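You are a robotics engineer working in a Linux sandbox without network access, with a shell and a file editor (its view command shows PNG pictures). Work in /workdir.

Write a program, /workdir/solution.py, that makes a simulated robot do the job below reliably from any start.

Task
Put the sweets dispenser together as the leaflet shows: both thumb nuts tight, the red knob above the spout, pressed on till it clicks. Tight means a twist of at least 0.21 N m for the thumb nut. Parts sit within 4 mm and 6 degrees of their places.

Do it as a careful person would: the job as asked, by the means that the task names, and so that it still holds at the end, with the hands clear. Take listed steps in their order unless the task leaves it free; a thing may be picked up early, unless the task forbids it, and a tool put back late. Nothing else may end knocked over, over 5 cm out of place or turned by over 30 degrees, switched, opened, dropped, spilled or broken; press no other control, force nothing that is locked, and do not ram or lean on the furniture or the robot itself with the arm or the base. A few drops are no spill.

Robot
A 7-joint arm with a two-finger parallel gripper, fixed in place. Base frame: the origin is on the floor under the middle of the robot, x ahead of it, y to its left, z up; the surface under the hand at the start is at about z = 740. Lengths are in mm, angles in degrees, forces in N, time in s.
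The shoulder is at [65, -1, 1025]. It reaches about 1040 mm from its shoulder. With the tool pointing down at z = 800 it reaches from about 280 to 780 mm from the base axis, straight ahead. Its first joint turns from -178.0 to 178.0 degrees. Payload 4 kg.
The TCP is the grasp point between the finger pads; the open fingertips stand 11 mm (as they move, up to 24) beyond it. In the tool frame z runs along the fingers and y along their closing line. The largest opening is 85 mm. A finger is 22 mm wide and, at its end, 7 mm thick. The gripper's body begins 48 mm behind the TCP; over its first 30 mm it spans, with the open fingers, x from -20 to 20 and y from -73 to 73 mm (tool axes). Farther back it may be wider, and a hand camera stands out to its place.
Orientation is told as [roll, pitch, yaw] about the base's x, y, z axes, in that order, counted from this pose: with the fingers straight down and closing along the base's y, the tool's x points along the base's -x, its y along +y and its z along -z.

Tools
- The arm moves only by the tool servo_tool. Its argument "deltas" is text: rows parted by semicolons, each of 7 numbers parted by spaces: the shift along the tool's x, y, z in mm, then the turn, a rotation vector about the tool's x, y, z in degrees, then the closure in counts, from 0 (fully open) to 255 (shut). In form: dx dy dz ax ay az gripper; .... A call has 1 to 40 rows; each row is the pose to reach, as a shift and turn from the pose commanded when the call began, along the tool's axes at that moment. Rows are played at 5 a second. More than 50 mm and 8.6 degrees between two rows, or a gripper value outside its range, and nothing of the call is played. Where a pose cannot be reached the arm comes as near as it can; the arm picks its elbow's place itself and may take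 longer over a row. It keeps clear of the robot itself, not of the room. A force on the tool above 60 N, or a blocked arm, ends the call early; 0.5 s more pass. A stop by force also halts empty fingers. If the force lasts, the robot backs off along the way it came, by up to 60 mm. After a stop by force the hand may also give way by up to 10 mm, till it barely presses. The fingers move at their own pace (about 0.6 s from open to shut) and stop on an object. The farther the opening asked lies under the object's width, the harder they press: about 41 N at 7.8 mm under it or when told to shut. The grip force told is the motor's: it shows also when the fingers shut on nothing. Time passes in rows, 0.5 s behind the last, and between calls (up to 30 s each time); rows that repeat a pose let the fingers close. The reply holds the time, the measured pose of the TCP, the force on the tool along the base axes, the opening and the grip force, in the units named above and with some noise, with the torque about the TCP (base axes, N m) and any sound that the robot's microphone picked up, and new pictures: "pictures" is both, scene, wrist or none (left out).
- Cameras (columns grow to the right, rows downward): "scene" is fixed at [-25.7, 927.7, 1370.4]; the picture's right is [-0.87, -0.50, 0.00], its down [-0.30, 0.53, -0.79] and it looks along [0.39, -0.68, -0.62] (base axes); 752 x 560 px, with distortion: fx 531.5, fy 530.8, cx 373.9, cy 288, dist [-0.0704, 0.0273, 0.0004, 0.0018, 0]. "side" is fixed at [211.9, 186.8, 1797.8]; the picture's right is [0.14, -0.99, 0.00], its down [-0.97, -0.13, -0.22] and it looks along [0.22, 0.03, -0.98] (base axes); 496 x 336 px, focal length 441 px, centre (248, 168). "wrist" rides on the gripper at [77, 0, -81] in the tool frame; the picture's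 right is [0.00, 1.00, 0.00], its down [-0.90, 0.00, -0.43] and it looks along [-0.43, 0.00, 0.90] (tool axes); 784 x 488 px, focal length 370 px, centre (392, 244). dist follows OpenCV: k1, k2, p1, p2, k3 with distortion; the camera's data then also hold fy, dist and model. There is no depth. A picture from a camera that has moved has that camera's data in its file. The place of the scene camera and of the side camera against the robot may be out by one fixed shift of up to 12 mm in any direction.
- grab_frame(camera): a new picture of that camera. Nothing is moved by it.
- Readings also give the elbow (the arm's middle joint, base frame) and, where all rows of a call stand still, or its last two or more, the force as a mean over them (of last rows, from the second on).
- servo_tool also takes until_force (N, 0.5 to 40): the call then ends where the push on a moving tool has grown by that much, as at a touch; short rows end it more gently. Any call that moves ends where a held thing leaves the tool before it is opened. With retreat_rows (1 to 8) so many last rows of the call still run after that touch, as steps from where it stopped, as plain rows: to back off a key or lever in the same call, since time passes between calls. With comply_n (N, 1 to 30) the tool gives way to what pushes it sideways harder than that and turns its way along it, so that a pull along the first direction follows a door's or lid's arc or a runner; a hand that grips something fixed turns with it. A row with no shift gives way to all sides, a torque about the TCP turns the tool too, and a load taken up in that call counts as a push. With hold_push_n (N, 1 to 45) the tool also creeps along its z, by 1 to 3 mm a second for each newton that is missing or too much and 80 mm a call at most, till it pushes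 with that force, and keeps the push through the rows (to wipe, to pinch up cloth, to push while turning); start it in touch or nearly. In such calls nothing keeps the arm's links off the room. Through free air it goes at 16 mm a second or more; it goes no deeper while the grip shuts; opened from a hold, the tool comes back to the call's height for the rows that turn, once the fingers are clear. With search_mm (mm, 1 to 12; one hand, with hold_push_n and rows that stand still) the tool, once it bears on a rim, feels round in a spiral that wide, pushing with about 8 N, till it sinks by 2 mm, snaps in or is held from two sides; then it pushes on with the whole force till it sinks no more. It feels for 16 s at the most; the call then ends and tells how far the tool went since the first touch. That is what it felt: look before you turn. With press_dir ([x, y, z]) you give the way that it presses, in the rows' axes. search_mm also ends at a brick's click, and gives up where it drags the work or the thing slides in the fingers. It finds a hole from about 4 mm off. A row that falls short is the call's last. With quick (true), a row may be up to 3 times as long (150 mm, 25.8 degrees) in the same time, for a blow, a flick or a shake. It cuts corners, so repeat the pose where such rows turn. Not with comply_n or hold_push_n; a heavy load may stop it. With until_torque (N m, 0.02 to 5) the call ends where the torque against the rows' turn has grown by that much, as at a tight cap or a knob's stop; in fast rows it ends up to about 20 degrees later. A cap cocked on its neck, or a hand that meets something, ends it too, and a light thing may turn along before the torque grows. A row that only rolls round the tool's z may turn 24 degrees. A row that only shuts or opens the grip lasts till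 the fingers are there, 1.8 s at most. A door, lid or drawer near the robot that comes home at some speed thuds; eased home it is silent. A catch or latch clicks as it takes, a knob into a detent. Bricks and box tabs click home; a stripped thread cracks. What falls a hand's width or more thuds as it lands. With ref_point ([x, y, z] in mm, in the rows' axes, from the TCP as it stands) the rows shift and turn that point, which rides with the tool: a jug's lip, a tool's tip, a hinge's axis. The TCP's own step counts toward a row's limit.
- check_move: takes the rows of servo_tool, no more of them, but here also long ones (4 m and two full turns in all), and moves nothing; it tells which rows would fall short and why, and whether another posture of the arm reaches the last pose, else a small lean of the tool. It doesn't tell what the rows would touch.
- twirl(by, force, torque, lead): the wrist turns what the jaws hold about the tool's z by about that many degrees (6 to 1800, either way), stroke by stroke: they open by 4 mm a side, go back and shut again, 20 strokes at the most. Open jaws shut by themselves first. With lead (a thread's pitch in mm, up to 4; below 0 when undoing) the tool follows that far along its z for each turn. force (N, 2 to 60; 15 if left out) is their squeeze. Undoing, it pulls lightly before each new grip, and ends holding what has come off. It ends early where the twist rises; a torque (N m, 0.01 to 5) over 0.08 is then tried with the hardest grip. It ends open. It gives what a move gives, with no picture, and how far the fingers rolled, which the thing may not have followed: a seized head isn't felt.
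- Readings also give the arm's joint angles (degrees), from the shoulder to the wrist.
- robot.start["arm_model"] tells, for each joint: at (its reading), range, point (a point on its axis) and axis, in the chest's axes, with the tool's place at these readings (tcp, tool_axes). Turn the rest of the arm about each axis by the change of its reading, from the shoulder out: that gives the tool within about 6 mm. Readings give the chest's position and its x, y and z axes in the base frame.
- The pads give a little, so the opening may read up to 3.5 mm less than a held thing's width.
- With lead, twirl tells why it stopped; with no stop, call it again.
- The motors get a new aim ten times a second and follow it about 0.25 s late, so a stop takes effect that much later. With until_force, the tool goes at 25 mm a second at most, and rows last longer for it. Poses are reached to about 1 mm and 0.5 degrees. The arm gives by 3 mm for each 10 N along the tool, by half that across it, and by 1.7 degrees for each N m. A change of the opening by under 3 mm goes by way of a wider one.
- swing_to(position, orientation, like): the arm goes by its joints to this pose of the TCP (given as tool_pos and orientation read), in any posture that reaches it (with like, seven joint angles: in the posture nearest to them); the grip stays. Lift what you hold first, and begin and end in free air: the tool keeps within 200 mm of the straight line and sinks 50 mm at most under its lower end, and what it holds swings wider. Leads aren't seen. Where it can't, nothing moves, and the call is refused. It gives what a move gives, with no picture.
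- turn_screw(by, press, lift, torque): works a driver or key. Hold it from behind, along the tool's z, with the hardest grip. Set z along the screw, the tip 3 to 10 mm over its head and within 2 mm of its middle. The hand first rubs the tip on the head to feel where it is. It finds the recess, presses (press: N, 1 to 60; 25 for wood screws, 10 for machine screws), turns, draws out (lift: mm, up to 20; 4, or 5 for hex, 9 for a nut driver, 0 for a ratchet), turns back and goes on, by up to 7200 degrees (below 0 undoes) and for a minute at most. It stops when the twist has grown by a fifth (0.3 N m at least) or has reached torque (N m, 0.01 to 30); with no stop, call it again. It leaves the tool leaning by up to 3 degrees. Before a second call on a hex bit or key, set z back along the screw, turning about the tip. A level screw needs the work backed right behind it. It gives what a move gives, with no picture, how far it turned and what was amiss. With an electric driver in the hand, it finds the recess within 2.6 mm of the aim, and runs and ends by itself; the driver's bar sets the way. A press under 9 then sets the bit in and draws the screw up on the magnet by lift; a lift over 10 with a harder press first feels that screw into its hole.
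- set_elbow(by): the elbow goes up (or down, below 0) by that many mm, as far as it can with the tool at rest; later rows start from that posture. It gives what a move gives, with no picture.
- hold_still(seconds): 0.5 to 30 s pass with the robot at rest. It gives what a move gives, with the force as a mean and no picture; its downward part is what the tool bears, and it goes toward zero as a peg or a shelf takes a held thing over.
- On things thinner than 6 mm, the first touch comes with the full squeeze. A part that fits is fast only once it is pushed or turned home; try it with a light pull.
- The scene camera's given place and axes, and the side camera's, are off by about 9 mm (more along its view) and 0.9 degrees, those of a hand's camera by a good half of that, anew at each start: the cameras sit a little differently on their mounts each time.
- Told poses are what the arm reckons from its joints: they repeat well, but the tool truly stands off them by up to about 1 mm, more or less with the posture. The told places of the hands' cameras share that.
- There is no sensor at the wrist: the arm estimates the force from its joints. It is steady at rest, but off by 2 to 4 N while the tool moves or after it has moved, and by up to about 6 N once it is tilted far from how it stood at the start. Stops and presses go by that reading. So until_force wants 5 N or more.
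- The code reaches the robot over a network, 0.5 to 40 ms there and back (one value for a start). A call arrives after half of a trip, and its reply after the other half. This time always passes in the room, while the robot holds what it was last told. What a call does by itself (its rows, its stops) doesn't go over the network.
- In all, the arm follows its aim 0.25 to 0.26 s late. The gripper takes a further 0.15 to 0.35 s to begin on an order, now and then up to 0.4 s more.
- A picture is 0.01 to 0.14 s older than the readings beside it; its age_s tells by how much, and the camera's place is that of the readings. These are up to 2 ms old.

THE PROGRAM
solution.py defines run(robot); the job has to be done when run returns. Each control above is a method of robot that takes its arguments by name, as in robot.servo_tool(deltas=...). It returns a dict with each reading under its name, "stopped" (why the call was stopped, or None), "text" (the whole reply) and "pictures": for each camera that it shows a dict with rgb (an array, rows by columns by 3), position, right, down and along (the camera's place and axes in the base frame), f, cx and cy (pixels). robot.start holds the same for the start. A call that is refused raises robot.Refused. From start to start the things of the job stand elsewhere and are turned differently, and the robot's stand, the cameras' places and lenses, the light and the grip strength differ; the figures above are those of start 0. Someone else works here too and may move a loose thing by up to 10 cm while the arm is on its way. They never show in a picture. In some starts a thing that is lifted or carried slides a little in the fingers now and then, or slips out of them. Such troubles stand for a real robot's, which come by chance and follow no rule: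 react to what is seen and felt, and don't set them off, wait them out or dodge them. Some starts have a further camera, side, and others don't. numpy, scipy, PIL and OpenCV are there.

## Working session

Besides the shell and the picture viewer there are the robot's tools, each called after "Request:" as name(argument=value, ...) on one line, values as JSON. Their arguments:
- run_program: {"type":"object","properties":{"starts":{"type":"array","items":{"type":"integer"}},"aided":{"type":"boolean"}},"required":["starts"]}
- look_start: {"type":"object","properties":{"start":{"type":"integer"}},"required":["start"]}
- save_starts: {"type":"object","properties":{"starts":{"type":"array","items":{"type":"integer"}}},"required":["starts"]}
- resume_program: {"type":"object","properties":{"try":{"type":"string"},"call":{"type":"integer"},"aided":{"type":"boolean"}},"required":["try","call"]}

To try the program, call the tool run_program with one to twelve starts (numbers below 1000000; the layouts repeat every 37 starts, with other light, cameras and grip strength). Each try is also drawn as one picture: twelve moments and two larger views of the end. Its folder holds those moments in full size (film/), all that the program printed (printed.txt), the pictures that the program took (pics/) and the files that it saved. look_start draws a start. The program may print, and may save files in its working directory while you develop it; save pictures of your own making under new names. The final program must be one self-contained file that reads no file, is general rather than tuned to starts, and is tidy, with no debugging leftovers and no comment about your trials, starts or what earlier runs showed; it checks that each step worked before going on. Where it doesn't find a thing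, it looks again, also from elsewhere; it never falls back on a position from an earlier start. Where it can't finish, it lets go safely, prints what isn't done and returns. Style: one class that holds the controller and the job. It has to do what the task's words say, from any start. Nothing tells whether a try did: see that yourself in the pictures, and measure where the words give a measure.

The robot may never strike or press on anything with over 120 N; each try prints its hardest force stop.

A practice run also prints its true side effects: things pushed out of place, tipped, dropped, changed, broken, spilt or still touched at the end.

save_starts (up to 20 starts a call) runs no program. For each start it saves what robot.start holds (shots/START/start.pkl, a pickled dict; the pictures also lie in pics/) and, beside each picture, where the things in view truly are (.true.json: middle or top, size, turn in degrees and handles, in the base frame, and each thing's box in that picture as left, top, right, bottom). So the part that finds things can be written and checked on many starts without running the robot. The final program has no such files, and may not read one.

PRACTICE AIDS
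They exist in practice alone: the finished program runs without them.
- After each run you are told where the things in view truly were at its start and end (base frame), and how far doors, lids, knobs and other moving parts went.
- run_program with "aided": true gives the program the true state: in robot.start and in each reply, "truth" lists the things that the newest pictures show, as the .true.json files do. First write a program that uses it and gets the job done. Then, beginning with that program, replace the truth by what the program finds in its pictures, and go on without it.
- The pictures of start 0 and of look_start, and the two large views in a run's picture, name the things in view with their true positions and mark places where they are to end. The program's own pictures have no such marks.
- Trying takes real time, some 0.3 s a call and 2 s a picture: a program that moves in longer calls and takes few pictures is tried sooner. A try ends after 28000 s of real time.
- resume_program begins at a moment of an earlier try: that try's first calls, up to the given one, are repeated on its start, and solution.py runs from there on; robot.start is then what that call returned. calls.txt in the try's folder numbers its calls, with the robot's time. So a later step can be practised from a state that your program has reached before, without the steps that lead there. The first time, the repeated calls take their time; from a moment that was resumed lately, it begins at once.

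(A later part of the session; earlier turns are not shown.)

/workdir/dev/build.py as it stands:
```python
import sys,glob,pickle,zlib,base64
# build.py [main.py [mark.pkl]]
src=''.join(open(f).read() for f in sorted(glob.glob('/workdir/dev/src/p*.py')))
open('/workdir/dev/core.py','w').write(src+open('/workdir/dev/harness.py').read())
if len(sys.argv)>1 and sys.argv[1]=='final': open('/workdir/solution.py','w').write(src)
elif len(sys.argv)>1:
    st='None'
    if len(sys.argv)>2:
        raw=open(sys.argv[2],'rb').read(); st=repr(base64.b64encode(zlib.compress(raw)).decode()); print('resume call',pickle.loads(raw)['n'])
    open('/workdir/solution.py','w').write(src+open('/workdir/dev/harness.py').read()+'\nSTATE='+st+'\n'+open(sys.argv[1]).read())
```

```bash
cd /workdir; cat dev/src/p5.py dev/src/p6.py
```

```text
    # ------------------------------------------------------------ planning

    def price(self, tool, way, length, opening, thing):
        """What it costs to have the tool at the pose, having come that far along the way."""
        hand, others = self.hand(opening), self.placed(thing)
        if (self.room_for(hand, tool, []) < 2.5
                or self.wall_room(apply(tool, hand.rim - 110 * Z)).min() < 35):
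            return math.inf
        cost = max(self.posture(shifted(tool, -back * way))[0] for back in (0, length))
        if cost == math.inf:
            return cost
        gap = min(self.room_for(hand, shifted(tool, -back), others)
                  for back in (0 * way, length / 2 * way, length * way, 40 * tool[:3, 2]))
        return cost + 6 * max(0, 5 - gap) if gap > 0.5 else math.inf

    def cheapest(self, thing, grip, options, opening, bound=math.inf):
        """The least cost under the bound of having a thing so gripped at a pose, and that pose.

        An option is a cost of its own, a pose, and the direction and length of the way there.
        """
        best = bound, None
        options = [(cost + 0.75 * slant(-(frame @ grip.tool)[:3, 2]), frame, way, length)
                   for cost, frame, way, length in options if (frame @ grip.tool)[2, 2] < -0.3]
        for cost, frame, way, length in sorted(options, key=first):
            if cost < best[0]:
                cost += self.price(frame @ grip.tool, way, length, opening, thing)
                best = min(best, (cost, frame), key=first)
        return best

    def plan(self, thing, grips, endings):
        """The cheapest way to take a thing to one of endings(grip), or None."""
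        best, starts = Record(cost=math.inf), [thing.pose @ spin for spin in thing.turns]
        for grip in sorted(grips, key=lambda g: g.cost + min(slant(-(s @ g.tool)[:3, 2])
                                                             for s in starts)):
            options = [(grip.cost, start, (start @ grip.tool)[:3, 2], 60) for start in starts]
            cost, start = self.cheapest(thing, grip, options, grip.opening, best.cost)
            if start is not None:
                more, goal = self.cheapest(thing, grip, endings(grip), grip.width + 8, best.cost - cost)
                if goal is not None:
                    best = Record(cost=cost + more, grip=grip, start=start, goal=goal)
        return best if best.cost < math.inf else None

    def seat(self, thing):
        """Where a part belongs, given how the thing that receives it stands."""
        base = self.things[thing.base]
        yaw = bearing(base.pose[:3, 1]) - 90
        return pose(base.pose[:3, 3], rot(yaw * Z)) @ inv(base.seat) @ thing.seat

    def plan_fitting(self, thing):
        """How to take a part straight to its seat.

        A nut is held so that the hand can turn it, the knob so that the camera sees it end on.
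        """
        seat, grips, turns = self.seat(thing), thing.grips, thing.turns
        if 'nut' in thing.name:
            seat, grips, turns = shifted(seat, 6 * Z), grips[:1], turns[:1]
        if thing.name == 'knob':
            grips = [grip for grip in grips if slant(unit((grip.tool @ CAMERA)[:3, 3])) < 32]
        endings = [(0, seat @ spin, -seat[:3, 2], thing.way_in + 25) for spin in turns]
        return self.plan(thing, grips, lambda grip: endings)

    def resting_places(self, thing, grip, spot):
        """Ways to put a gripped thing down at the spot; the more upright, the cheaper."""
        found, leans = [], range(-60, 61, 15)
        for lean in [ahead * Y for ahead in leans] + [side * X for side in leans if side]:
            axes = rot(lean) @ DOWN @ grip.tool[:3, :3].T
            tilt = abs(slant(axes[:, 1]) - 90) if thing.name == 'wheel' else slant(axes[:, 2])
            centred = pose(-axes @ thing.shape.middle * [1, 1, 0]
                           - (thing.shape.rim @ axes[2]).min() * Z, axes)
            found += [(6 * tilt + abs(lean[0]) + self.chance.uniform(0, 20),
                       pose(spot, rot(yaw * Z)) @ centred, -Z, 40) for yaw in range(0, 360, 45)]
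        return found

    def free_spot(self, thing):
        """The spot on the table, at a handy distance, with the most room round it."""
        others = np.vstack([apply(t.pose, t.shape.rim) for t in self.placed(thing)])

        def merit(spot):
            gap = norm((others - spot)[:, :2], axis=1).min() - thing.shape.radius
            return (min(gap, 110) - 0.25 * abs(norm(spot[:2]) - 540)
                    - 0.05 * norm(spot - thing.pose[:3, 3]))

        spots = [rot(side * Z) @ [radius, 0, TABLE]
                 for side in range(-180, 180, 4) for radius in range(425, 700, 25)]
        return max((spot for spot in spots if self.off_table(spot) < -130), key=merit)

    # ------------------------------------------------------------ handling

    def place_again(self, thing, spread, reaches):
        """Look for the pose of a thing that lies still; it has to be about where it was."""
        yaw = 0 if len(thing.turns) == 12 and abs(thing.pose[2, 2]) > 0.9 else spread
        frame, share = self.fit(thing, thing.pose, [self.look()], [spread, spread, 0, 0, 0, yaw], reaches)
        if share < 0.35:
            raise RuntimeError('the %s is not where it was' % thing.name)
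        return frame

    def grasp(self, thing, plan):
        grip, thing.pose = plan.grip, plan.start
        tool = thing.pose @ grip.tool
        self.fingers(grip.opening)
        hovers = [tool @ pose(-back * Z) for back in (110, 85, 60)]
        self.travel(next(t for t in hovers if self.posture(t)[0] < math.inf), [tool])
        thing.pose = self.place_again(thing, 5, WIDE)
        self.feel(thing.pose @ grip.tool @ pose(-28 * Z), 10, 5)
        thing.pose = self.place_again(thing, 2, NARROW)
        tool = thing.pose @ grip.tool
        self.move(tool @ pose(-28 * Z), exact=True)
        if not self.feel(tool, 10, 3) and apart(self.tool, tool)[0] > 3:
            raise RuntimeError('the fingers met something on their way to the %s' % thing.name)
        self.move(tool, exact=True)
        self.grip, self.least, hold = grip, max(0.7, grip.width - 5), inv(self.tool) @ thing.pose
        self.fingers(grip.shut)
        if not self.least < self.opening < grip.width + 5:
            raise RuntimeError('the fingers missed the %s' % thing.name)
        self.strength = self.reply['finger_force']
        self.place_again(thing, 2, NARROW)
        self.held, self.hold = thing, hold

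    def lift(self):
        self.move(self.within_reach(shifted(self.tool, 30 * Z), 728))

    def inspect(self, view):
        """Find how the held thing sits in the fingers: it may have slid down or swung between them."""
        thing, closing = self.held, view.tool[:3, 1]
        across = unit(np.cross(closing, Z))
        axes = np.c_[across, closing, np.cross(across, closing)]
        pivot, best = apply(view.tool, (fingertip(self.opening) - 6) * Z), (0, self.hold)
        for drop in (0, 2.5, 5, 7.5, 10):
            frame, share = self.fit(thing, shifted(view.tool @ self.hold, -drop * axes[:, 2]), [view],
                                    [0.5, 0.5, 1, 0.6, 1.5, 0.6], NARROW, pivot, axes)
            best = max(best, (share - 0.05 * (drop > 0), inv(view.tool) @ frame), key=first)
        self.hold = best[1]

    def move_stand(self, frame):
        """Take the stand, with all that is on it, to be at the pose."""
        stand = self.things['stand']
        change = frame @ inv(stand.pose)
        for thing in self.placed():
            if thing.done or thing is stand:
                thing.pose = change @ thing.pose

    def follow_stand(self, views, thing):
        """Fit the stand, which may slide, and then the thing that is to receive the part."""
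        stand, base = self.things['stand'], self.things[thing.base]
        frame, share = self.fit(stand, stand.pose, views, [1.5, 1.5, 0, 0, 0, 0.5], NARROW)
        for shift in (4 * Y, -4 * Y, 9 * Y, 15 * Y, 5 * X, -5 * X) if share < 0.8 else ():
            other, more = self.fit(stand, stand.pose @ pose(shift), views, [3, 3, 0, 0, 0, 1], WIDE[1:])
            if more > share + 0.08:
                frame, share = other, more
        self.stand_lost = share < 0.3
        if self.stand_lost:
            raise RuntimeError('the stand is not where it was')
        if share > 0.5:
            self.move_stand(frame)
        if base is not stand:
            frame, share = self.fit(base, base.pose, views, [0.7, 0.7, 0, 0, 0, 0.7], NARROW[1:])
            if share > 0.5:
                base.pose = frame

    def find_stand_again(self, thing):
        stand = Record(**vars(self.things['stand']))
        self.search([stand], self.survey())
        self.move_stand(stand.pose)
        self.follow_stand(self.close_views(apply(stand.pose, [0, -35, 50]), 3), thing)

    def seat_tool(self, spin, back):
        """The tool pose that has the held part so far short of its seat."""
        return self.seat(self.held) @ pose(back * Z) @ spin @ inv(self.hold)

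    def shortfall(self):
        return (inv(self.seat(self.held)) @ self.tool @ self.hold)[2, 3]

    def offer(self, spin):
        """Line the held part up with its seat, and feel its way in till it meets something."""
        thing = self.held
        self.move(self.seat_tool(spin, thing.way_in + 10))
        view = self.look()
        self.inspect(view)
        self.follow_stand([view], thing)
        self.move(self.seat_tool(spin, thing.way_in + 4), exact=True)
        return not self.feel(self.seat_tool(spin, -7), 7, 1.5)

    def grope(self):
        """Let the held part, which bears on a rim, feel round for its opening."""
        way = -self.seat(self.held)[:3, 2] @ self.tool[:3, :3]
        self.play([self.tool] * 3, hold_push_n=8, search_mm=4, press_dir=way.round(4).tolist())

    def release(self):
        thing, self.held = self.held, None
        thing.pose, thing.fell = self.tool @ self.hold, True
        self.fingers(self.grip.width + 8)
        self.move(self.within_reach(self.tool @ pose(-55 * Z), 728))

    def set_down(self):
        """Put the held thing down on a free spot of the table."""
        thing, grip = self.held, Record(tool=inv(self.hold))
        places = self.resting_places(thing, grip, self.free_spot(thing))
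        goal = self.cheapest(thing, grip, places, self.grip.width + 8)[1]
        if goal is None:
            raise RuntimeError('there is no place to put the %s down' % thing.name)
        self.travel(shifted(goal, 30 * Z) @ grip.tool, [goal @ grip.tool])
        self.feel(shifted(goal, -12 * Z) @ grip.tool, 6, 2)
        self.release()
        thing.fell = slant(thing.pose[:3, 2]) > 8 or thing.name == 'ticket'

    def shove(self, thing):
        """Push a part that cannot be gripped where it lies, to get it elsewhere and turned."""
        rim, spot = apply(thing.pose, thing.shape.rim), self.free_spot(thing)
        options = []
        for aim, (heading, yaw) in zip(self.chance.choice(rim, 300), self.chance.random((300, 2)) * 360):
            way, lean = rot(heading * Z) @ X, self.chance.choice([0, 20, 35])
            lane = rim[np.abs((rim - aim) @ np.cross(Z, way)) < 10]
            point, moved = lane[(lane @ way).argmin()], shifted(thing.pose, 50 * way)
            axes = rot(lean * unit(np.cross(point, Z))) @ rot(yaw * Z) @ DOWN
            tip = np.r_[point[:2], max(point[2] - 12, TABLE + 4 + lean / 4)]
            tool = pose(tip + 40 * way - fingertip(0) * axes[:, 2], axes)
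            if (room(self.hand(0), shifted(tool, -85 * way), thing.shape, thing.pose) > 6
                    and self.gap(thing, moved) > 8 and self.off_table(moved[:3, 3]) < -100):
                options.append((norm(moved[:3, 3] - spot), tool, way, 85))
        tool = self.cheapest(thing, Record(tool=np.eye(4)), options, 0)[1]
        if tool is None:
            raise RuntimeError('the %s cannot be got at where it lies' % thing.name)
        way = next(option[2] for option in options if option[1] is tool)
        self.fingers(0)
        self.travel(shifted(tool, -85 * way), [tool])
        self.feel(tool, 8, 5)
        thing.pose, thing.fell = shifted(thing.pose, 50 * way), True
        self.move(shifted(self.tool, -20 * way))

    def back_off(self):
        """After a setback: put down what is held, or open the fingers and draw them back."""
        if self.held:
            self.move(self.tool @ pose(self.hold[:3, 2] * self.way_out()))
            self.set_down()
        elif self.tool[2, 3] < 1100:
            self.fingers(max(self.opening, self.grip.width) + 8)
            self.move(self.within_reach(self.tool @ pose(-50 * Z), 728))

    def way_out(self):
        """How far the held part has to go back to be free of its seat."""
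        place = (inv(self.seat(self.held)) @ self.tool @ self.hold)[:3, 3]
        return max(0, self.held.way_in + 20 - place[2]) if norm(place[:2]) < 20 else 0

    # ------------------------------------------------------------ the job

    def insert(self, thing, spin):
        """Lower the held part into its seat and let it go."""
        limit = min(0.5 * thing.way_in, 9)
        for count in range(6):
            touched = self.offer(spin)
            if touched and count and self.shortfall() > limit:
                self.grope()
            if touched and self.shortfall() < limit:
                return self.release()
        raise RuntimeError('the %s does not go into its seat' % thing.name)

    def press_on(self, knob, spin):
        """Bring the held knob onto the shaft, and push it home."""
        for count in range(4):
            if self.offer(spin) and count and self.shortfall() > 12:
                self.grope()
            if self.push_home():
                return self.release()
        raise RuntimeError('the knob does not click')

    def push_home(self):
        """Push the held knob along the shaft till it clicks; True if it has."""
        for force in (12, 20, 30):
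            if not self.clicked and self.shortfall() < 12:
                self.feel(self.tool @ pose(-8 * self.hold[:3, 2]), force, 1)
        return self.clicked

    def start_thread(self, nut):
        """Set the held nut on its stud, and turn it till a light pull finds it caught."""
        for _ in range(4):
            if self.offer(turn(STROKE * Z)):
                axis = pose((self.tool @ self.hold)[:3, 3])
                self.play([axis @ turn(-angle * Z) @ inv(axis) @ self.tool
                           for angle in np.linspace(0, 2 * STROKE, 10)[1:]])
                if not self.feel(shifted(self.tool, 7 * Z), 8, 0.7):
                    self.move(shifted(self.tool, -2 * Z))
                    self.held, nut.pose, nut.fell = None, self.tool @ self.hold, True
                    return self.fingers(33)
        raise RuntimeError('the %s does not catch on its stud' % nut.name)

    def round_nut(self, nut, roll, height=2):
        """The tool pose, so far rolled, that has the fingers round a nut on its stud."""
        return shifted(self.seat(nut) @ nut.grips[0].tool, height * Z, roll * Z)

    def twist(self, nut, torque):
        """Give the nut a stroke with the hardest grip; True if the twist rose to the torque."""
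        self.move(self.round_nut(nut, 30))
        reply = self.note(self.robot.twirl(by=60, force=60, torque=torque, lead=1))
        return 'twist' in (reply['stopped'] or '')

    def tighten(self, nut):
        """Run a caught nut down in short strokes, which the hopper leaves room for, and tighten it.

        Weak fingers slip on the nut's ribs and gain little with each stroke, so they make more.
        """
        shut, wide = [round(255 * (1 - opening / OPEN)) for opening in (23, 33)]
        rolls = [self.round_nut(nut, roll) for roll in np.linspace(STROKE, -STROKE, 4)]
        self.move(rolls[0], exact=True)
        for _ in range(6):
            self.play((rolls + rolls[::-1]) * 5, ([shut] * 4 + [wide] * 4) * 5)
        if not any(self.twist(nut, SNUG) and self.twist(nut, SNUG) for _ in range(20)):
            raise RuntimeError('the %s does not come to bear' % nut.name)
        for _ in range(round(max(4, 2.3 * (36 - self.strength)))):
            self.twist(nut, FIRM)
        if not any(self.twist(nut, min(TIGHT, 0.008 * self.strength)) for _ in range(4)):
            raise RuntimeError('the %s does not stay tight' % nut.name)
        self.move(self.round_nut(nut, 0))
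        self.move(self.round_nut(nut, 0, 57))
        nut.pose = self.seat(nut)

    def engaged(self, thing):
        """Whether a nut is on its stud, or the knob on its shaft, however far."""
        frame = inv(self.seat(thing)) @ thing.pose
        return (norm(frame[:2, 3]) < 4 and -6 < frame[2, 3] < thing.way_in + 5
                and abs(frame[2, 2]) > 0.96)

    def seated(self, thing):
        shift, angle = mismatch(thing, thing.pose, self.seat(thing))
        return shift < 3.5 and (angle < 5 or thing.name == 'wheel')

    def confirm(self, thing):
        """Look at a part that has just been let go; True if it sits in its place."""
        view = self.look()
        self.follow_stand([view], thing)
        frame, share = self.fit(thing, thing.pose, [view], [2, 2, 1.5, 2, 2, 2], NARROW)
        if share > 0.5:
            thing.pose = frame
        return share > 0.5 and self.seated(thing)

    def turn_over(self, thing):
        """Put a part that cannot be taken straight to its seat down in a better way."""
        spot = self.free_spot(thing)
        plan = self.plan(thing, thing.grips, lambda grip: self.resting_places(thing, grip, spot))
        if plan is None:
            return self.shove(thing)
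        self.grasp(thing, plan)
        self.lift()
        self.set_down()

    def bring(self, thing, spin):
        """Carry the gripped part to its seat."""
        self.lift()
        self.travel(self.seat_tool(spin, thing.way_in + 30), [self.seat_tool(spin, 0)])
        self.inspect(self.look())

    def attempt(self, thing):
        """Take the next step towards having the part in its place; True once it is there."""
        self.locate(thing)
        if 'nut' in thing.name and self.engaged(thing):
            self.fingers(36)
            self.travel(self.round_nut(thing, STROKE, 50), [self.round_nut(thing, STROKE)])
            if not self.feel(self.round_nut(thing, STROKE), 10):
                raise RuntimeError('the fingers met something on their way to the %s' % thing.name)
            self.tighten(thing)
            return True
        if self.seated(thing) and (self.clicked or thing.name != 'knob'):
            return True
        plan = self.plan_fitting(thing)
        if plan is None:
            self.turn_over(thing)
            return False
        self.grasp(thing, plan)
        spin = inv(self.seat(thing)) @ plan.goal
        if 'nut' in thing.name:
            self.bring(thing, turn(STROKE * Z))
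            self.start_thread(thing)
            self.tighten(thing)
        elif thing.name != 'knob':
            self.bring(thing, spin)
            self.insert(thing, spin)
            return self.confirm(thing)
        elif not self.engaged(thing):
            self.bring(thing, spin)
            self.press_on(thing, spin)
        elif self.push_home():
            self.release()
        else:
            raise RuntimeError('the knob does not click')
        return self.clicked or thing.name != 'knob'

    def install(self, thing):
        for count in range(15):
            try:
                if count:
                    self.back_off()
                if self.stand_lost:
                    self.find_stand_again(thing)
                if self.attempt(thing):
                    seat = self.seat(thing)
                    thing.pose = min((thing.pose @ spin for spin in thing.turns),
                                     key=lambda frame: apart(frame, seat)[1])
                    thing.done = True
                    return print('The %s is in place.' % thing.name)
            except RuntimeError as setback:
                print('Setback: %s.' % setback)
        raise RuntimeError('the %s does not get into its place' % thing.name)

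    def assemble(self):
        parts = [thing for thing in self.things.values() if thing.grips]
        try:
            self.take_stock()
            for thing in parts:
                self.install(thing)
        except (RuntimeError, LookupError, self.robot.Refused) as reason:
            print('Stopped, as %s. Not in place: %s.'
                  % (reason, ', '.join(thing.name for thing in parts if not thing.done)))
            with suppress(RuntimeError, self.robot.Refused):
                self.back_off()
        if not self.held:
            self.rise(1120)


def run(robot):
    Assembler(robot).assemble()
```

```bash
cd /workdir; cp -r dev/src dev/src_ctx7; python3 dev/build.py final; python3 -c "import ast;ast.parse(open('solution.py').read())"; cat dev/harness.py dev/m13.py dev/t24.py dev/t20.py
```

```text
# ======================================================= dev harness
import sys, pickle, time
np.set_printoptions(suppress=True)
import time, base64, zlib
NAMES={'catch dish':'dish','wheel housing':'housing','paddle wheel':'wheel','sweets hopper':'hopper','hopper baffle':'baffle','hopper lid':'lid','sweets ticket':'ticket','dispenser knob':'knob','dispenser stand':'stand','ticket rest':'rest','leaflet':'leaflet','thumb nut':'nut'}
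def true_pose(t):
    n=NAMES[t['name']]; R=rot(t['yaw']*Z); p=np.array(t['centre'],float); p[2]=TABLE
    if n=='stand': p+=R@[0,44,0]
    if n=='wheel': p+=R@[0,9.8,18.7]; R=R@rot(30*Y)
    if n=='ticket': p[2]+=5
    return n,pose(p,R)
def draw(view,items,scale=1):
    im=np.clip(view.image,0,255).astype(np.uint8)
    if scale!=1: im=cv2.resize(im,None,fx=scale,fy=scale,interpolation=cv2.INTER_CUBIC)
    for (model,frame,screens),col in zip(items,[(255,0,255)]+[(0,255,255)]*20):
        for u in (project(view,apply(frame,model.points[visible(view,model,frame,screens)]))+.5)*scale-.5:
            cv2.circle(im,tuple(np.round(u*16).astype(int)),10,col,-1,cv2.LINE_AA,4)
    return im
class Proxy:
    def __init__(s,r): s.r=r; s.n=0; s.start=r.start; s.Refused=r.Refused; s.truth=r.start.get('truth'); s.pic=None
    def __getattr__(s,k):
        f=getattr(s.r,k)
        def g(**a):
            s.n+=1
            try: r=f(**a)
            except s.Refused as e: print('   [%d %s REFUSED %s]'%(s.n,k,str(e)[:200])); raise
            if r.get('pictures'): s.truth=r.get('truth'); s.pic=r['pictures'].get('wrist')
            if r.get('stopped') and 'as much as was asked' not in r['stopped'] and 'torque asked' not in r['stopped']: print('   [%d %s stopped: %s]'%(s.n,k,r['stopped'][:200]))
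            if 'out of reach' in r['text']: print('   [%d out of reach]'%s.n)
            if 'would fall short' in r: print('   [%d check: %s]'%(s.n,r['would fall short'][:160]))
            if k=='swing_to': print('   [%d swing]'%s.n,*([np.round(a['like']),np.subtract(r['joint angles'],a['like']).round(0)] if np.abs(np.subtract(r['joint angles'],a['like'])).max()>4 else []))
            for key in r:
                if 'sound' in key or 'heard' in key: print('   [%d %s: %s]'%(s.n,key,r[key]))
            return r
        return g
class Dev(Assembler):
    def __init__(s,robot,state=None):
        s.shots=0; s.bias=np.zeros(3)
        if state is None: super().__init__(Proxy(robot))
        else:
            d=pickle.loads(zlib.decompress(base64.b64decode(state))); s.robot=Proxy(robot); s.robot.n=d.pop('n')
            s.things=catalogue(); held=d.pop('held')
            for k,v in d.pop('things').items(): vars(s.things[k]).update(v)
            s.stand_lost=False; s.chance=np.random.default_rng(0); s.clicked=False; s.strength=36; vars(s).update(d); s.held=held and s.things[held]
            if 'tool_pos' in robot.start: s.note(robot.start)
    def mark(s,name,extra=None):
        d={k:v for k,v in vars(s).items() if k not in('robot','things','held','reply') and not callable(v)}
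        d.update(n=s.robot.n,held=s.held and s.held.name,extra=extra,things={k:{a:b for a,b in vars(t).items() if a in('pose','done','fell')} for k,t in s.things.items()})
        pickle.dump(d,open('mark_%s.pkl'%name.replace(' ','_'),'wb')); print('== mark',name,'call',s.robot.n,'t',s.reply.get('t'),'cpu %.0f'%time.process_time())
    def look(s):
        v=super().look(); v.truth=s.robot.truth; v.opening=s.opening; v.rgb=s.robot.pic['rgb']; return v
    def dump(s,tag,view,**more):
        s.shots+=1
        d={k:v for k,v in vars(view).items() if k in('told','camera','tool','focal','centre','truth','opening','rgb')}
        d.update(more,mount=s.mount,held=s.held and s.held.name,hold=s.hold,poses={k:t.pose for k,t in s.things.items()})
        pickle.dump(d,open('v%03d_%s.pkl'%(s.shots,tag.replace(' ','_')),'wb'))
    quiet=False
    def fit(s,thing,frame,views,*a,**k):
        new,share=super().fit(thing,frame,views,*a,**k)
        if not s.quiet: s.show(sys._getframe(1).f_code.co_name,views[-1],thing,share,new,frame,a,k)
        return new,share
    def show(s,tag,view,thing,share,frame=None,old=None,a=None,k=None):
        if frame is None: frame=old=view.tool@s.hold if thing is s.held else thing.pose
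        s.dump(tag+'_'+thing.name,view,frame=frame,name=thing.name,old=old,args=a,kw=k)
        items=[(thing.shape,frame,s.screens(view,thing))]+[(t.shape,t.pose,s.screens(view,t)) for t in s.placed(thing) if t.name=='stand' and 0]
        cv2.imwrite('v%03d_%s_%s.jpg'%(s.shots,tag,thing.name.replace(' ','_')),draw(view,items)[::-1,::-1,::-1])
        err=''
        for t in view.truth or []:
            n,P=true_pose(t)
            if n in thing.name:
                c=apply(frame,(thing.shape.rim.min(0)+thing.shape.rim.max(0))/2)
                if norm(c-t['centre'])<30: err=' err %s yaw %.1f tilt %s'%((c-t['centre']).round(1),wrap(bearing(frame[:3,1])-90-t['yaw'],180 if len(thing.turns)<12 else 30),t['tilt'])
        print('  v%03d %s %s %.2f d %s %s%s'%(s.shots,tag,thing.name,share,(frame-old)[:3,3].round(1),rotvec(frame[:3,:3]@old[:3,:3].T).round(1),err))
    def from_truth(s,truth):
        for t in truth:
            n,P=true_pose(t)
            if n=='nut': n='left nut' if s.things['left nut'].pose is None or apart(s.things['left nut'].pose,P)[0]<5 else 'right nut'
            s.things[n].pose=P
    def refind(s,thing):
        s.fingers(80); s.move(s.within_reach(shifted(s.tool,60*Z),720))
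        p=thing.pose[:3,3]*[1,1,0]+TABLE*Z; old=thing.pose; thing.pose=None
        s.travel(s.within_reach(s.viewpoint(p,480,bearing(p)+180,25),710))
        T=[t for t in s.look().truth if NAMES[t['name']] in thing.name]
        t=min(T,key=lambda t:norm(np.array(t['centre'])[:2]-p[:2])+3*abs(t['centre'][2]-750)); print('  refound',t)
        thing.pose=true_pose(t)[1]
    def retry(s,name,job):
        for k in range(4):
            try: return job()
            except LookupError as e:
                print('  !!',e,'t',s.reply['t']); s.refind(s.things[name])
        raise RuntimeError('gave up')
class Job(Dev):
    quiet=True; told=set()
    def fit(s,thing,frame,views,*a,**k):
        new,share=Assembler.fit(s,thing,frame,views,*a,**k); who=sys._getframe(1).f_code.co_name
        if who in('place_again','confirm') or who=='follow_stand' and (a[0][0]<3 or norm((new-thing.pose)[:3,3])>2 and share>.6): s.show(who,views[-1],thing,share,new,frame,a,k)
        return new,share
    def inspect(s,view):
        old=view.tool@s.hold; super().inspect(view); new=view.tool@s.hold
        s.show('inspect',view,s.held,Assembler.fit(s,s.held,new,[view],[0]*6,(2,))[1],new,old)
    def twist(s,nut,torque):
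        r=super().twist(nut,torque); s.tw=getattr(s,'tw','')+('STF' if r else 'stf')[(torque!=SNUG)+(torque==FIRM)]; return r
    def tighten(s,nut):
        s.tw=''
        try: return super().tighten(nut)
        finally: print('  tighten N',s.strength,s.tw)
    def overview(s):
        v=super().overview(); s.dump('over',v,table=s.table); cv2.imwrite('v%03d_over.jpg'%s.shots,v.rgb[::-1,::-1,::-1]); v.n=s.shots
        for t in v.truth or []:
            n,P=true_pose(t); T=[x for x in s.things.values() if n in x.name and x.pose is not None and x is not s.held]
            if T:
                d=min(norm(apply(x.pose,x.shape.middle)[:2]-t['centre'][:2]) for x in T)
                if d>20 and (n,tuple(t['centre'])) not in s.told: s.told.add((n,tuple(t['centre']))); print('  TRUTH moved',n,t['centre'],t['yaw'],t['tilt'],round(d))
        return v
    def match_on_table(s,thing,views,rests):
        m,f=super().match_on_table(thing,views,rests); e=''
        if f is not None:
            c=apply(f,thing.shape.middle); T=[t for v in views for t in v.truth or [] if NAMES[t['name']] in thing.name]
            e='at %s up %s yaw %.0f'%(c.round(0),f[2,:3].round(2),bearing(f[:3,1])-90)
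            if T: t=min(T,key=lambda t:norm(c-t['centre'])); e+=' err %s tyaw %s tilt %s'%((c-t['centre']).round(0),t['yaw'],t['tilt'])
        print('  find',thing.name,'v%s'%[v.n for v in views][-3:],'%.2f'%m,e); return m,f
    def calibrate(s):
        V=super().calibrate(); print('cal',len(V),s.mount[:3,3].round(1)); return V
    def plan(s,thing,*a):
        t=time.process_time(); p=super().plan(thing,*a)
        print('  plan',thing.name,p and '%d (grip %d w%.0f, %d, %d)'%(p.cost,p.grip.cost,p.grip.width,slant(-(p.start@p.grip.tool)[:3,2]),slant(-(p.goal@p.grip.tool)[:3,2])),'cpu %.0f'%(time.process_time()-t)); return p
    def offer(s,spin):
        r=super().offer(spin); print('  offer',r,'short %.1f'%s.shortfall(),s.reply['force']); return r
    def grope(s):
        p=s.tool; super().grope(); print('  grope',(s.tool-p)[:3,3].round(1),'short %.1f'%s.shortfall(),s.reply['text'][:0],s.reply['stopped'])
    def seated(s,thing):
        r=super().seated(thing); d=inv(s.seat(thing))@thing.pose
        if norm(d[:3,3])<30: print('  seated',r,d[:3,3].round(1),np.round(mismatch(thing,thing.pose,s.seat(thing)),1))
        return r
    def attempt(s,thing):
        s.mark(thing.name+str(s.robot.n)); return super().attempt(thing)
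    def back_off(s):
        print('  at t',s.reply['t'],'call',s.robot.n,'tool',s.tool[:3,3].round(0),'open',s.opening); return super().back_off()
class Drop(Job):
    """Practice only: lets each part go once on its way, and skips the tightening."""
    armed=None
    def bring(s,thing,spin):
        s.dropped=getattr(s,'dropped',set())
        if thing.name in s.dropped or thing.name not in DROP: return super().bring(thing,spin)
        s.dropped.add(thing.name); rnd=np.random.default_rng(int(s.reply['t']*10))
        s.lift(); goal=s.seat_tool(spin,thing.way_in+30); j=s.posture(goal)[1]; ends=[(t,s.room_at(t)) for t in (s.tool,goal)]
        path=next(p for p in (s.route(goal,j,z) for z in np.arange(s.cruising_height(goal),1300,25)) if s.clear(p,ends))
        path=[p for a,b in zip([s.tool,*path],path) for p in between(a,b)]
        k=int(rnd.random()**1.5*.75*len(path)); 
        if thing.name=='knob': k=min(k,6)
        if k>8: s.follow(path[:k-8])
        part=[s.tool]*2+path[max(0,k-8):k+1]; op=round(255*(1-min(OPEN,s.opening+12)/OPEN))
        s.note(s.robot.servo_tool(deltas=s.rows(part,[s.closure]*(len(part)-3)+[op]*3)))
        print('  DROP',thing.name,k,len(path),s.tool[:3,3].round(0)); s.robot.hold_still(seconds=2); s.fingers(0)
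        print('  NOT DROPPED'); raise RuntimeError('still held')
    def tighten(s,nut):
        s.strength=99; return super().tighten(nut)
    def twist(s,nut,torque): return True
DROP='dish,housing,wheel,hopper,left nut,right nut,knob,baffle,lid,ticket'.split(',')
def run(robot):
    a=Drop(robot,STATE)
    if STATE: a.take_stock=lambda:None; inst=a.install; a.install=lambda t: t.done or inst(t)
    out=sys.stdout; sys.stdout=open('log.txt','w',buffering=1)
    try: a.assemble()
    finally:
        sys.stdout.close(); sys.stdout=out
        L=open('log.txt').read().split('\n'); print('placed',sum(t.done for t in a.things.values()),'N',a.strength,[l for l in L if l.startswith(('Setback','Stopped'))][:0], [t.name for t in a.things.values() if t.grips and not t.done][:1])
from ld import *
for run,mark,ns in (('048_start5','ticket1096',(235,236,237)),('048_start6','ticket866',(193,194))):
    d='/workdir/runs/%s/'%run; B=from_mark(d+'mark_%s.pkl'%mark); B.quiet=True
    V=[loadv(d+'v%03d_over.pkl'%n) for n in ns]
    for v in V: v.colours=colours(v.image)
    th=B.things['ticket']; print(B.find(th,V),th.pose.round(2)[:3],len(th.grips))
    p=B.plan_fitting(th); print(p and (p.cost,p.grip.width,slant(-(p.start@p.grip.tool)[:3,2]),slant(-(p.goal@p.grip.tool)[:3,2])))
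    for g in th.grips[-2:]:
        for s in th.turns:
            t=th.pose@s@g.tool; u=B.seat(th)@s@g.tool
            print(round(t[2,2],2),'table %.1f %.1f'%(B.room_for(B.hand(85),t,[]),B.room_for(B.hand(70),t,[])),B.price(t,t[:3,2],60,85,th),'seat',B.price(u,-Z,42,78,th),B.posture(u)[0],B.room_for(B.hand(78),u,B.placed(th)))
from ld import *
V=os.environ.get('V')
# offline: chains of regrasps from every resting pose
def settle(th,frame):
    m=th.shape; c=np.average([s.mean(0) for s in m.solids],0,[ConvexHull(s).volume for s in m.solids])
    Q=m.rim[ConvexHull(m.rim).vertices]; R=frame[:3,:3].copy(); p=apply(frame,c)
    for i in range(400):
        W=(Q-c)@R.T; w=np.exp(-(W[:,2]-W[:,2].min())/.15); low=(W*w[:,None]).sum(0)/w.sum()
        ax=np.cross(low*[1,1,0],Z)
        if norm(ax)>1e-6: R=rot(unit(ax)*min(1,.1*norm(ax)))@R
    rest=max((r@s for r in th.rests for s in th.turns),key=lambda r:r[2,:3]@R[2])
    a=np.cross(R@rest[2,:3],Z); R=rot(unit(a)*math.degrees(math.asin(min(1,norm(a)))))@R
    return pose(np.r_[(p-R@c)[:2],rest[2,3]],R)
B=from_mark('/workdir/runs/047_start28/'+[f for f in os.listdir('/workdir/runs/047_start28') if f.startswith('mark_dish')][0])
B.chance=np.random.default_rng(1); rnd=np.random.default_rng(0)
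for th in B.things.values():
    if not th.grips: continue
    if th.name in sys.argv[1:] or len(sys.argv)==1 and th.name!='right nut':
        home=th.pose
        for rest in th.rests:
            out=[]
            for yaw in (10,100,190,280)[:1 if V else 4]:
                th.pose=pose(home[:3,3]*[1,1,0],rot((yaw+rnd.uniform(-30,30))*Z))@rest; n=0
                while n<(3 if V else 5):
                    p=B.plan_fitting(th)
                    if p: break
                    spot=B.free_spot(th); p=B.plan(th,th.grips,lambda g:B.resting_places(th,g,spot))
                    if p is None: n='X%d'%n; break
                    th.pose=settle(th,p.goal); n+=1
                    if V: print('     w%.0f c%.0f slants %.0f %.0f'%(p.grip.width,p.cost,slant(-(p.start@p.grip.tool)[:3,2]),slant(-(p.goal@p.grip.tool)[:3,2])),'up',p.goal[2,:3].round(2),'->',th.pose[2,:3].round(2))
                out.append(str(n))
            print(th.name,rest[2,:3].round(2),' '.join(out),flush=True)
    th.pose=B.seat(th); th.done=True
```

Request:
run_program(starts=[1000,1001,1002,1003])

```text
start 1000: the program ran to its end; ended at 1864 s after 705 calls; force stops 0; side effects: none; picture: runs/049_start1000/film.png
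truly, at the start (base frame, mm): catch dish middle [486.0, 216.0, 751.0], turned 81.0 degrees; wheel housing middle [162.0, 377.0, 766.0], turned -90.0 degrees; paddle wheel middle [126.0, 639.0, 759.0], turned -17.0 degrees; sweets hopper middle [259.0, 700.0, 797.0], turned -61.0 degrees; hopper baffle middle [780.0, 237.0, 770.0], turned 179.0 degrees; hopper lid middle [279.0, 237.0, 754.0], turned -42.0 degrees; sweets ticket middle [681.0, 143.0, 770.0], turned -47.0 degrees; thumb nut middle [61.0, 680.0, 747.0], turned 44.0 degrees; thumb nut middle [656.0, 36.0, 747.0], turned -111.0 degrees; dispenser knob middle [522.0, 83.0, 752.0], turned 144.0 degrees; ticket rest middle [682.0, 145.0, 748.0], turned -47.0 degrees
truly, at the end (base frame, mm): catch dish middle [320.0, 348.0, 761.0], turned 135.0 degrees; wheel housing middle [389.0, 417.0, 836.0], turned -46.0 degrees; paddle wheel middle [383.0, 411.0, 840.0], turned -46.0 degrees; sweets hopper middle [388.0, 417.0, 921.0], turned -45.0 degrees; hopper baffle middle [388.0, 417.0, 938.0], turned -45.0 degrees; hopper lid middle [388.0, 417.0, 984.0], turned -45.0 degrees; sweets ticket middle [387.0, 416.0, 1007.0], turned 135.0 degrees; thumb nut middle [320.0, 486.0, 876.0], turned 45.0 degrees; thumb nut middle [457.0, 349.0, 876.0], turned -157.0 degrees; dispenser knob middle [355.0, 385.0, 840.0], turned -46.0 degrees; dispenser stand middle [358.0, 386.0, 808.0], turned -45.0 degrees; leaflet middle [598.0, 522.0, 873.0], turned -27.0 degrees
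The dish is in place.
The housing is in place.
The wheel is in place.
The hopper is in place.
The left nut is in place.
The right nut is in place.
Setback: the knob slipped out of the fingers.
The knob is in place.
The baffle is in place.
The lid is in place.
The ticket is in place.

start 1001: the program ran to its end; ended at 1638 s after 622 calls; force stops 0; side effects: none; picture: runs/049_start1001/film.png
truly, at the start (base frame, mm): catch dish middle [560.0, 16.0, 751.0], turned -42.0 degrees; wheel housing middle [223.0, 388.0, 766.0], turned 163.0 degrees; paddle wheel middle [66.0, 662.0, 759.0], turned -16.0 degrees; sweets hopper middle [199.0, 732.0, 797.0], turned 162.0 degrees; hopper baffle middle [688.0, 218.0, 770.0], turned -142.0 degrees; hopper lid middle [612.0, 328.0, 754.0], turned 151.0 degrees; sweets ticket middle [594.0, 139.0, 770.0], turned -51.0 degrees; thumb nut middle [133.0, 564.0, 747.0], turned -78.0 degrees; thumb nut middle [520.0, 380.0, 747.0], turned -119.0 degrees; dispenser knob middle [479.0, 155.0, 752.0], turned -103.0 degrees; ticket rest middle [595.0, 140.0, 748.0], turned -51.0 degrees
truly, at the end (base frame, mm): catch dish middle [319.0, 419.0, 761.0], turned 135.0 degrees; wheel housing middle [389.0, 487.0, 836.0], turned 135.0 degrees; paddle wheel middle [384.0, 481.0, 840.0], turned -46.0 degrees; sweets hopper middle [389.0, 486.0, 921.0], turned 135.0 degrees; hopper baffle middle [389.0, 487.0, 938.0], turned -46.0 degrees; hopper lid middle [388.0, 486.0, 984.0], turned -45.0 degrees; sweets ticket middle [388.0, 486.0, 1007.0], turned 135.0 degrees; thumb nut middle [320.0, 556.0, 876.0], turned -32.0 degrees; thumb nut middle [457.0, 418.0, 876.0], turned -162.0 degrees; dispenser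 knob middle [356.0, 454.0, 840.0], turned 134.0 degrees; dispenser stand middle [358.0, 456.0, 808.0], turned -45.0 degrees; leaflet middle [610.0, 636.0, 873.0], turned -50.0 degrees
The dish is in place.
The housing is in place.
The wheel is in place.
The hopper is in place.
The left nut is in place.
The right nut is in place.
The knob is in place.
The baffle is in place.
The lid is in place.
The ticket is in place.

start 1002: the program ran to its end; ended at 1664 s after 605 calls; force stops 0; side effects: none; picture: runs/049_start1002/film.png
truly, at the start (base frame, mm): catch dish middle [342.0, 319.0, 751.0], turned 31.0 degrees; wheel housing middle [272.0, 385.0, 766.0], turned 34.0 degrees; paddle wheel middle [276.0, 666.0, 759.0], turned -57.0 degrees; sweets hopper middle [242.0, 819.0, 797.0], turned 42.0 degrees; hopper baffle middle [507.0, 308.0, 770.0], turned -48.0 degrees; hopper lid middle [627.0, 411.0, 754.0], turned -32.0 degrees; sweets ticket middle [625.0, 157.0, 770.0], turned -29.0 degrees; thumb nut middle [218.0, 463.0, 747.0], turned 54.0 degrees; thumb nut middle [687.0, 306.0, 747.0], turned 49.0 degrees; dispenser knob middle [788.0, 126.0, 752.0], turned 121.0 degrees; ticket rest middle [626.0, 159.0, 748.0], turned -29.0 degrees; dispenser stand middle [394.0, 493.0, 808.0], turned -45.0 degrees
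truly, at the end (base frame, mm): catch dish middle [355.0, 454.0, 761.0], turned -46.0 degrees; wheel housing middle [424.0, 523.0, 836.0], turned -45.0 degrees; paddle wheel middle [418.0, 518.0, 840.0], turned -45.0 degrees; sweets hopper middle [424.0, 524.0, 921.0], turned 135.0 degrees; hopper baffle middle [423.0, 524.0, 938.0], turned -45.0 degrees; hopper lid middle [424.0, 524.0, 984.0], turned 135.0 degrees; sweets ticket middle [425.0, 524.0, 1007.0], turned 135.0 degrees; thumb nut middle [356.0, 591.0, 876.0], turned 81.0 degrees; thumb nut middle [493.0, 454.0, 876.0], turned -40.0 degrees; dispenser knob middle [391.0, 490.0, 840.0], turned -45.0 degrees; dispenser stand middle [393.0, 492.0, 808.0], turned -45.0 degrees; leaflet middle [642.0, 709.0, 873.0], turned -44.0 degrees
The dish is in place.
The housing is in place.
The wheel is in place.
The hopper is in place.
Setback: the left nut is not where it was.
The left nut is in place.
The right nut is in place.
The knob is in place.
The baffle is in place.
The lid is in place.
The ticket is in place.

start 1003: the program ran to its end; ended at 1579 s after 705 calls; force stops 0; side effects: none; picture: runs/049_start1003/film.png
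truly, at the start (base frame, mm): catch dish middle [573.0, 336.0, 751.0], turned -49.0 degrees; wheel housing middle [163.0, 442.0, 766.0], turned 95.0 degrees; paddle wheel middle [59.0, 560.0, 759.0], turned -27.0 degrees; sweets hopper middle [236.0, 717.0, 797.0], turned -88.0 degrees; hopper baffle middle [477.0, 226.0, 770.0], turned -76.0 degrees; hopper lid middle [669.0, 221.0, 754.0], turned -45.0 degrees; sweets ticket middle [574.0, 24.0, 770.0], turned -28.0 degrees; thumb nut middle [247.0, 324.0, 747.0], turned -159.0 degrees; thumb nut middle [216.0, 529.0, 747.0], turned -171.0 degrees; dispenser knob middle [809.0, 250.0, 752.0], turned -67.0 degrees; dispenser stand middle [394.0, 422.0, 808.0], turned -45.0 degrees
truly, at the end (base frame, mm): catch dish middle [356.0, 383.0, 761.0], turned 135.0 degrees; wheel housing middle [425.0, 452.0, 836.0], turned 135.0 degrees; paddle wheel middle [419.0, 446.0, 840.0], turned -45.0 degrees; sweets hopper middle [426.0, 451.0, 921.0], turned -45.0 degrees; hopper baffle middle [425.0, 452.0, 938.0], turned -45.0 degrees; hopper lid middle [426.0, 451.0, 984.0], turned 135.0 degrees; sweets ticket middle [428.0, 451.0, 1007.0], turned 135.0 degrees; thumb nut middle [493.0, 383.0, 876.0], turned 87.0 degrees; thumb nut middle [356.0, 520.0, 876.0], turned -93.0 degrees; dispenser knob middle [392.0, 418.0, 840.0], turned 135.0 degrees; dispenser stand middle [393.0, 421.0, 808.0], turned -45.0 degrees; leaflet middle [634.0, 625.0, 873.0], turned -45.0 degrees
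The dish is in place.
The housing is in place.
The wheel is in place.
Setback: the hopper slipped out of the fingers.
The hopper is in place.
The left nut is in place.
The right nut is in place.
The knob is in place.
The baffle is in place.
Setback: the lid slipped out of the fingers.
Setback: the lid slipped out of the fingers.
The lid is in place.
The ticket is in place.
```

View /workdir/runs/049_start1003/film.png

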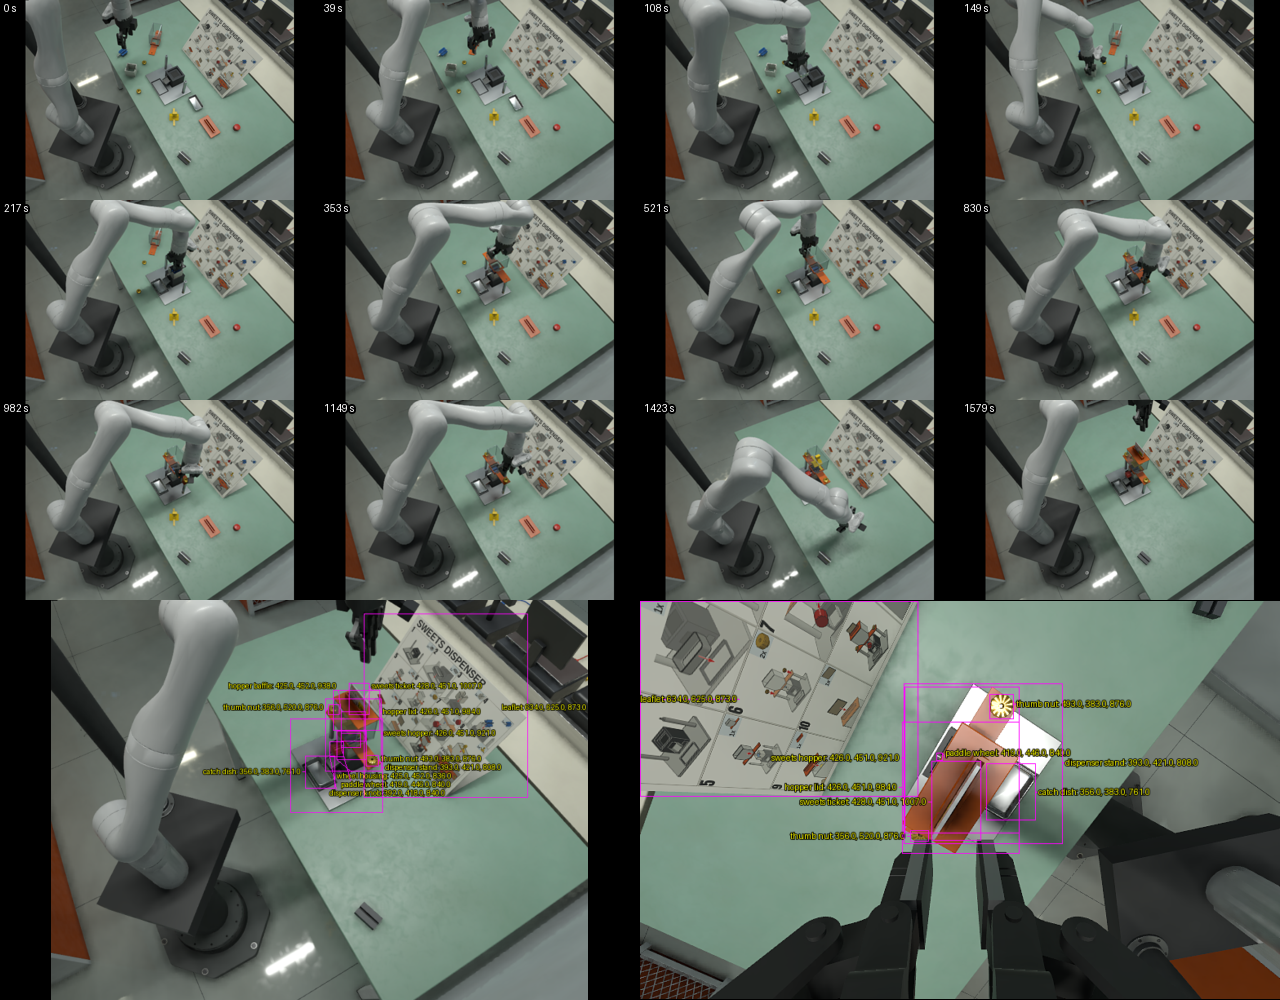

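```bash
cd /workdir; ls runs/049_start1003 runs/049_start1003/film
```

```text
runs/049_start1003:
calls.txt
film
film.png
pics
printed.txt
solution.py

runs/049_start1003/film:
00_0s.png
01_39s.png
02_108s.png
03_149s.png
04_217s.png
05_353s.png
06_521s.png
07_830s.png
08_982s.png
09_1149s.png
10_1423s.png
11_1579s.png
```

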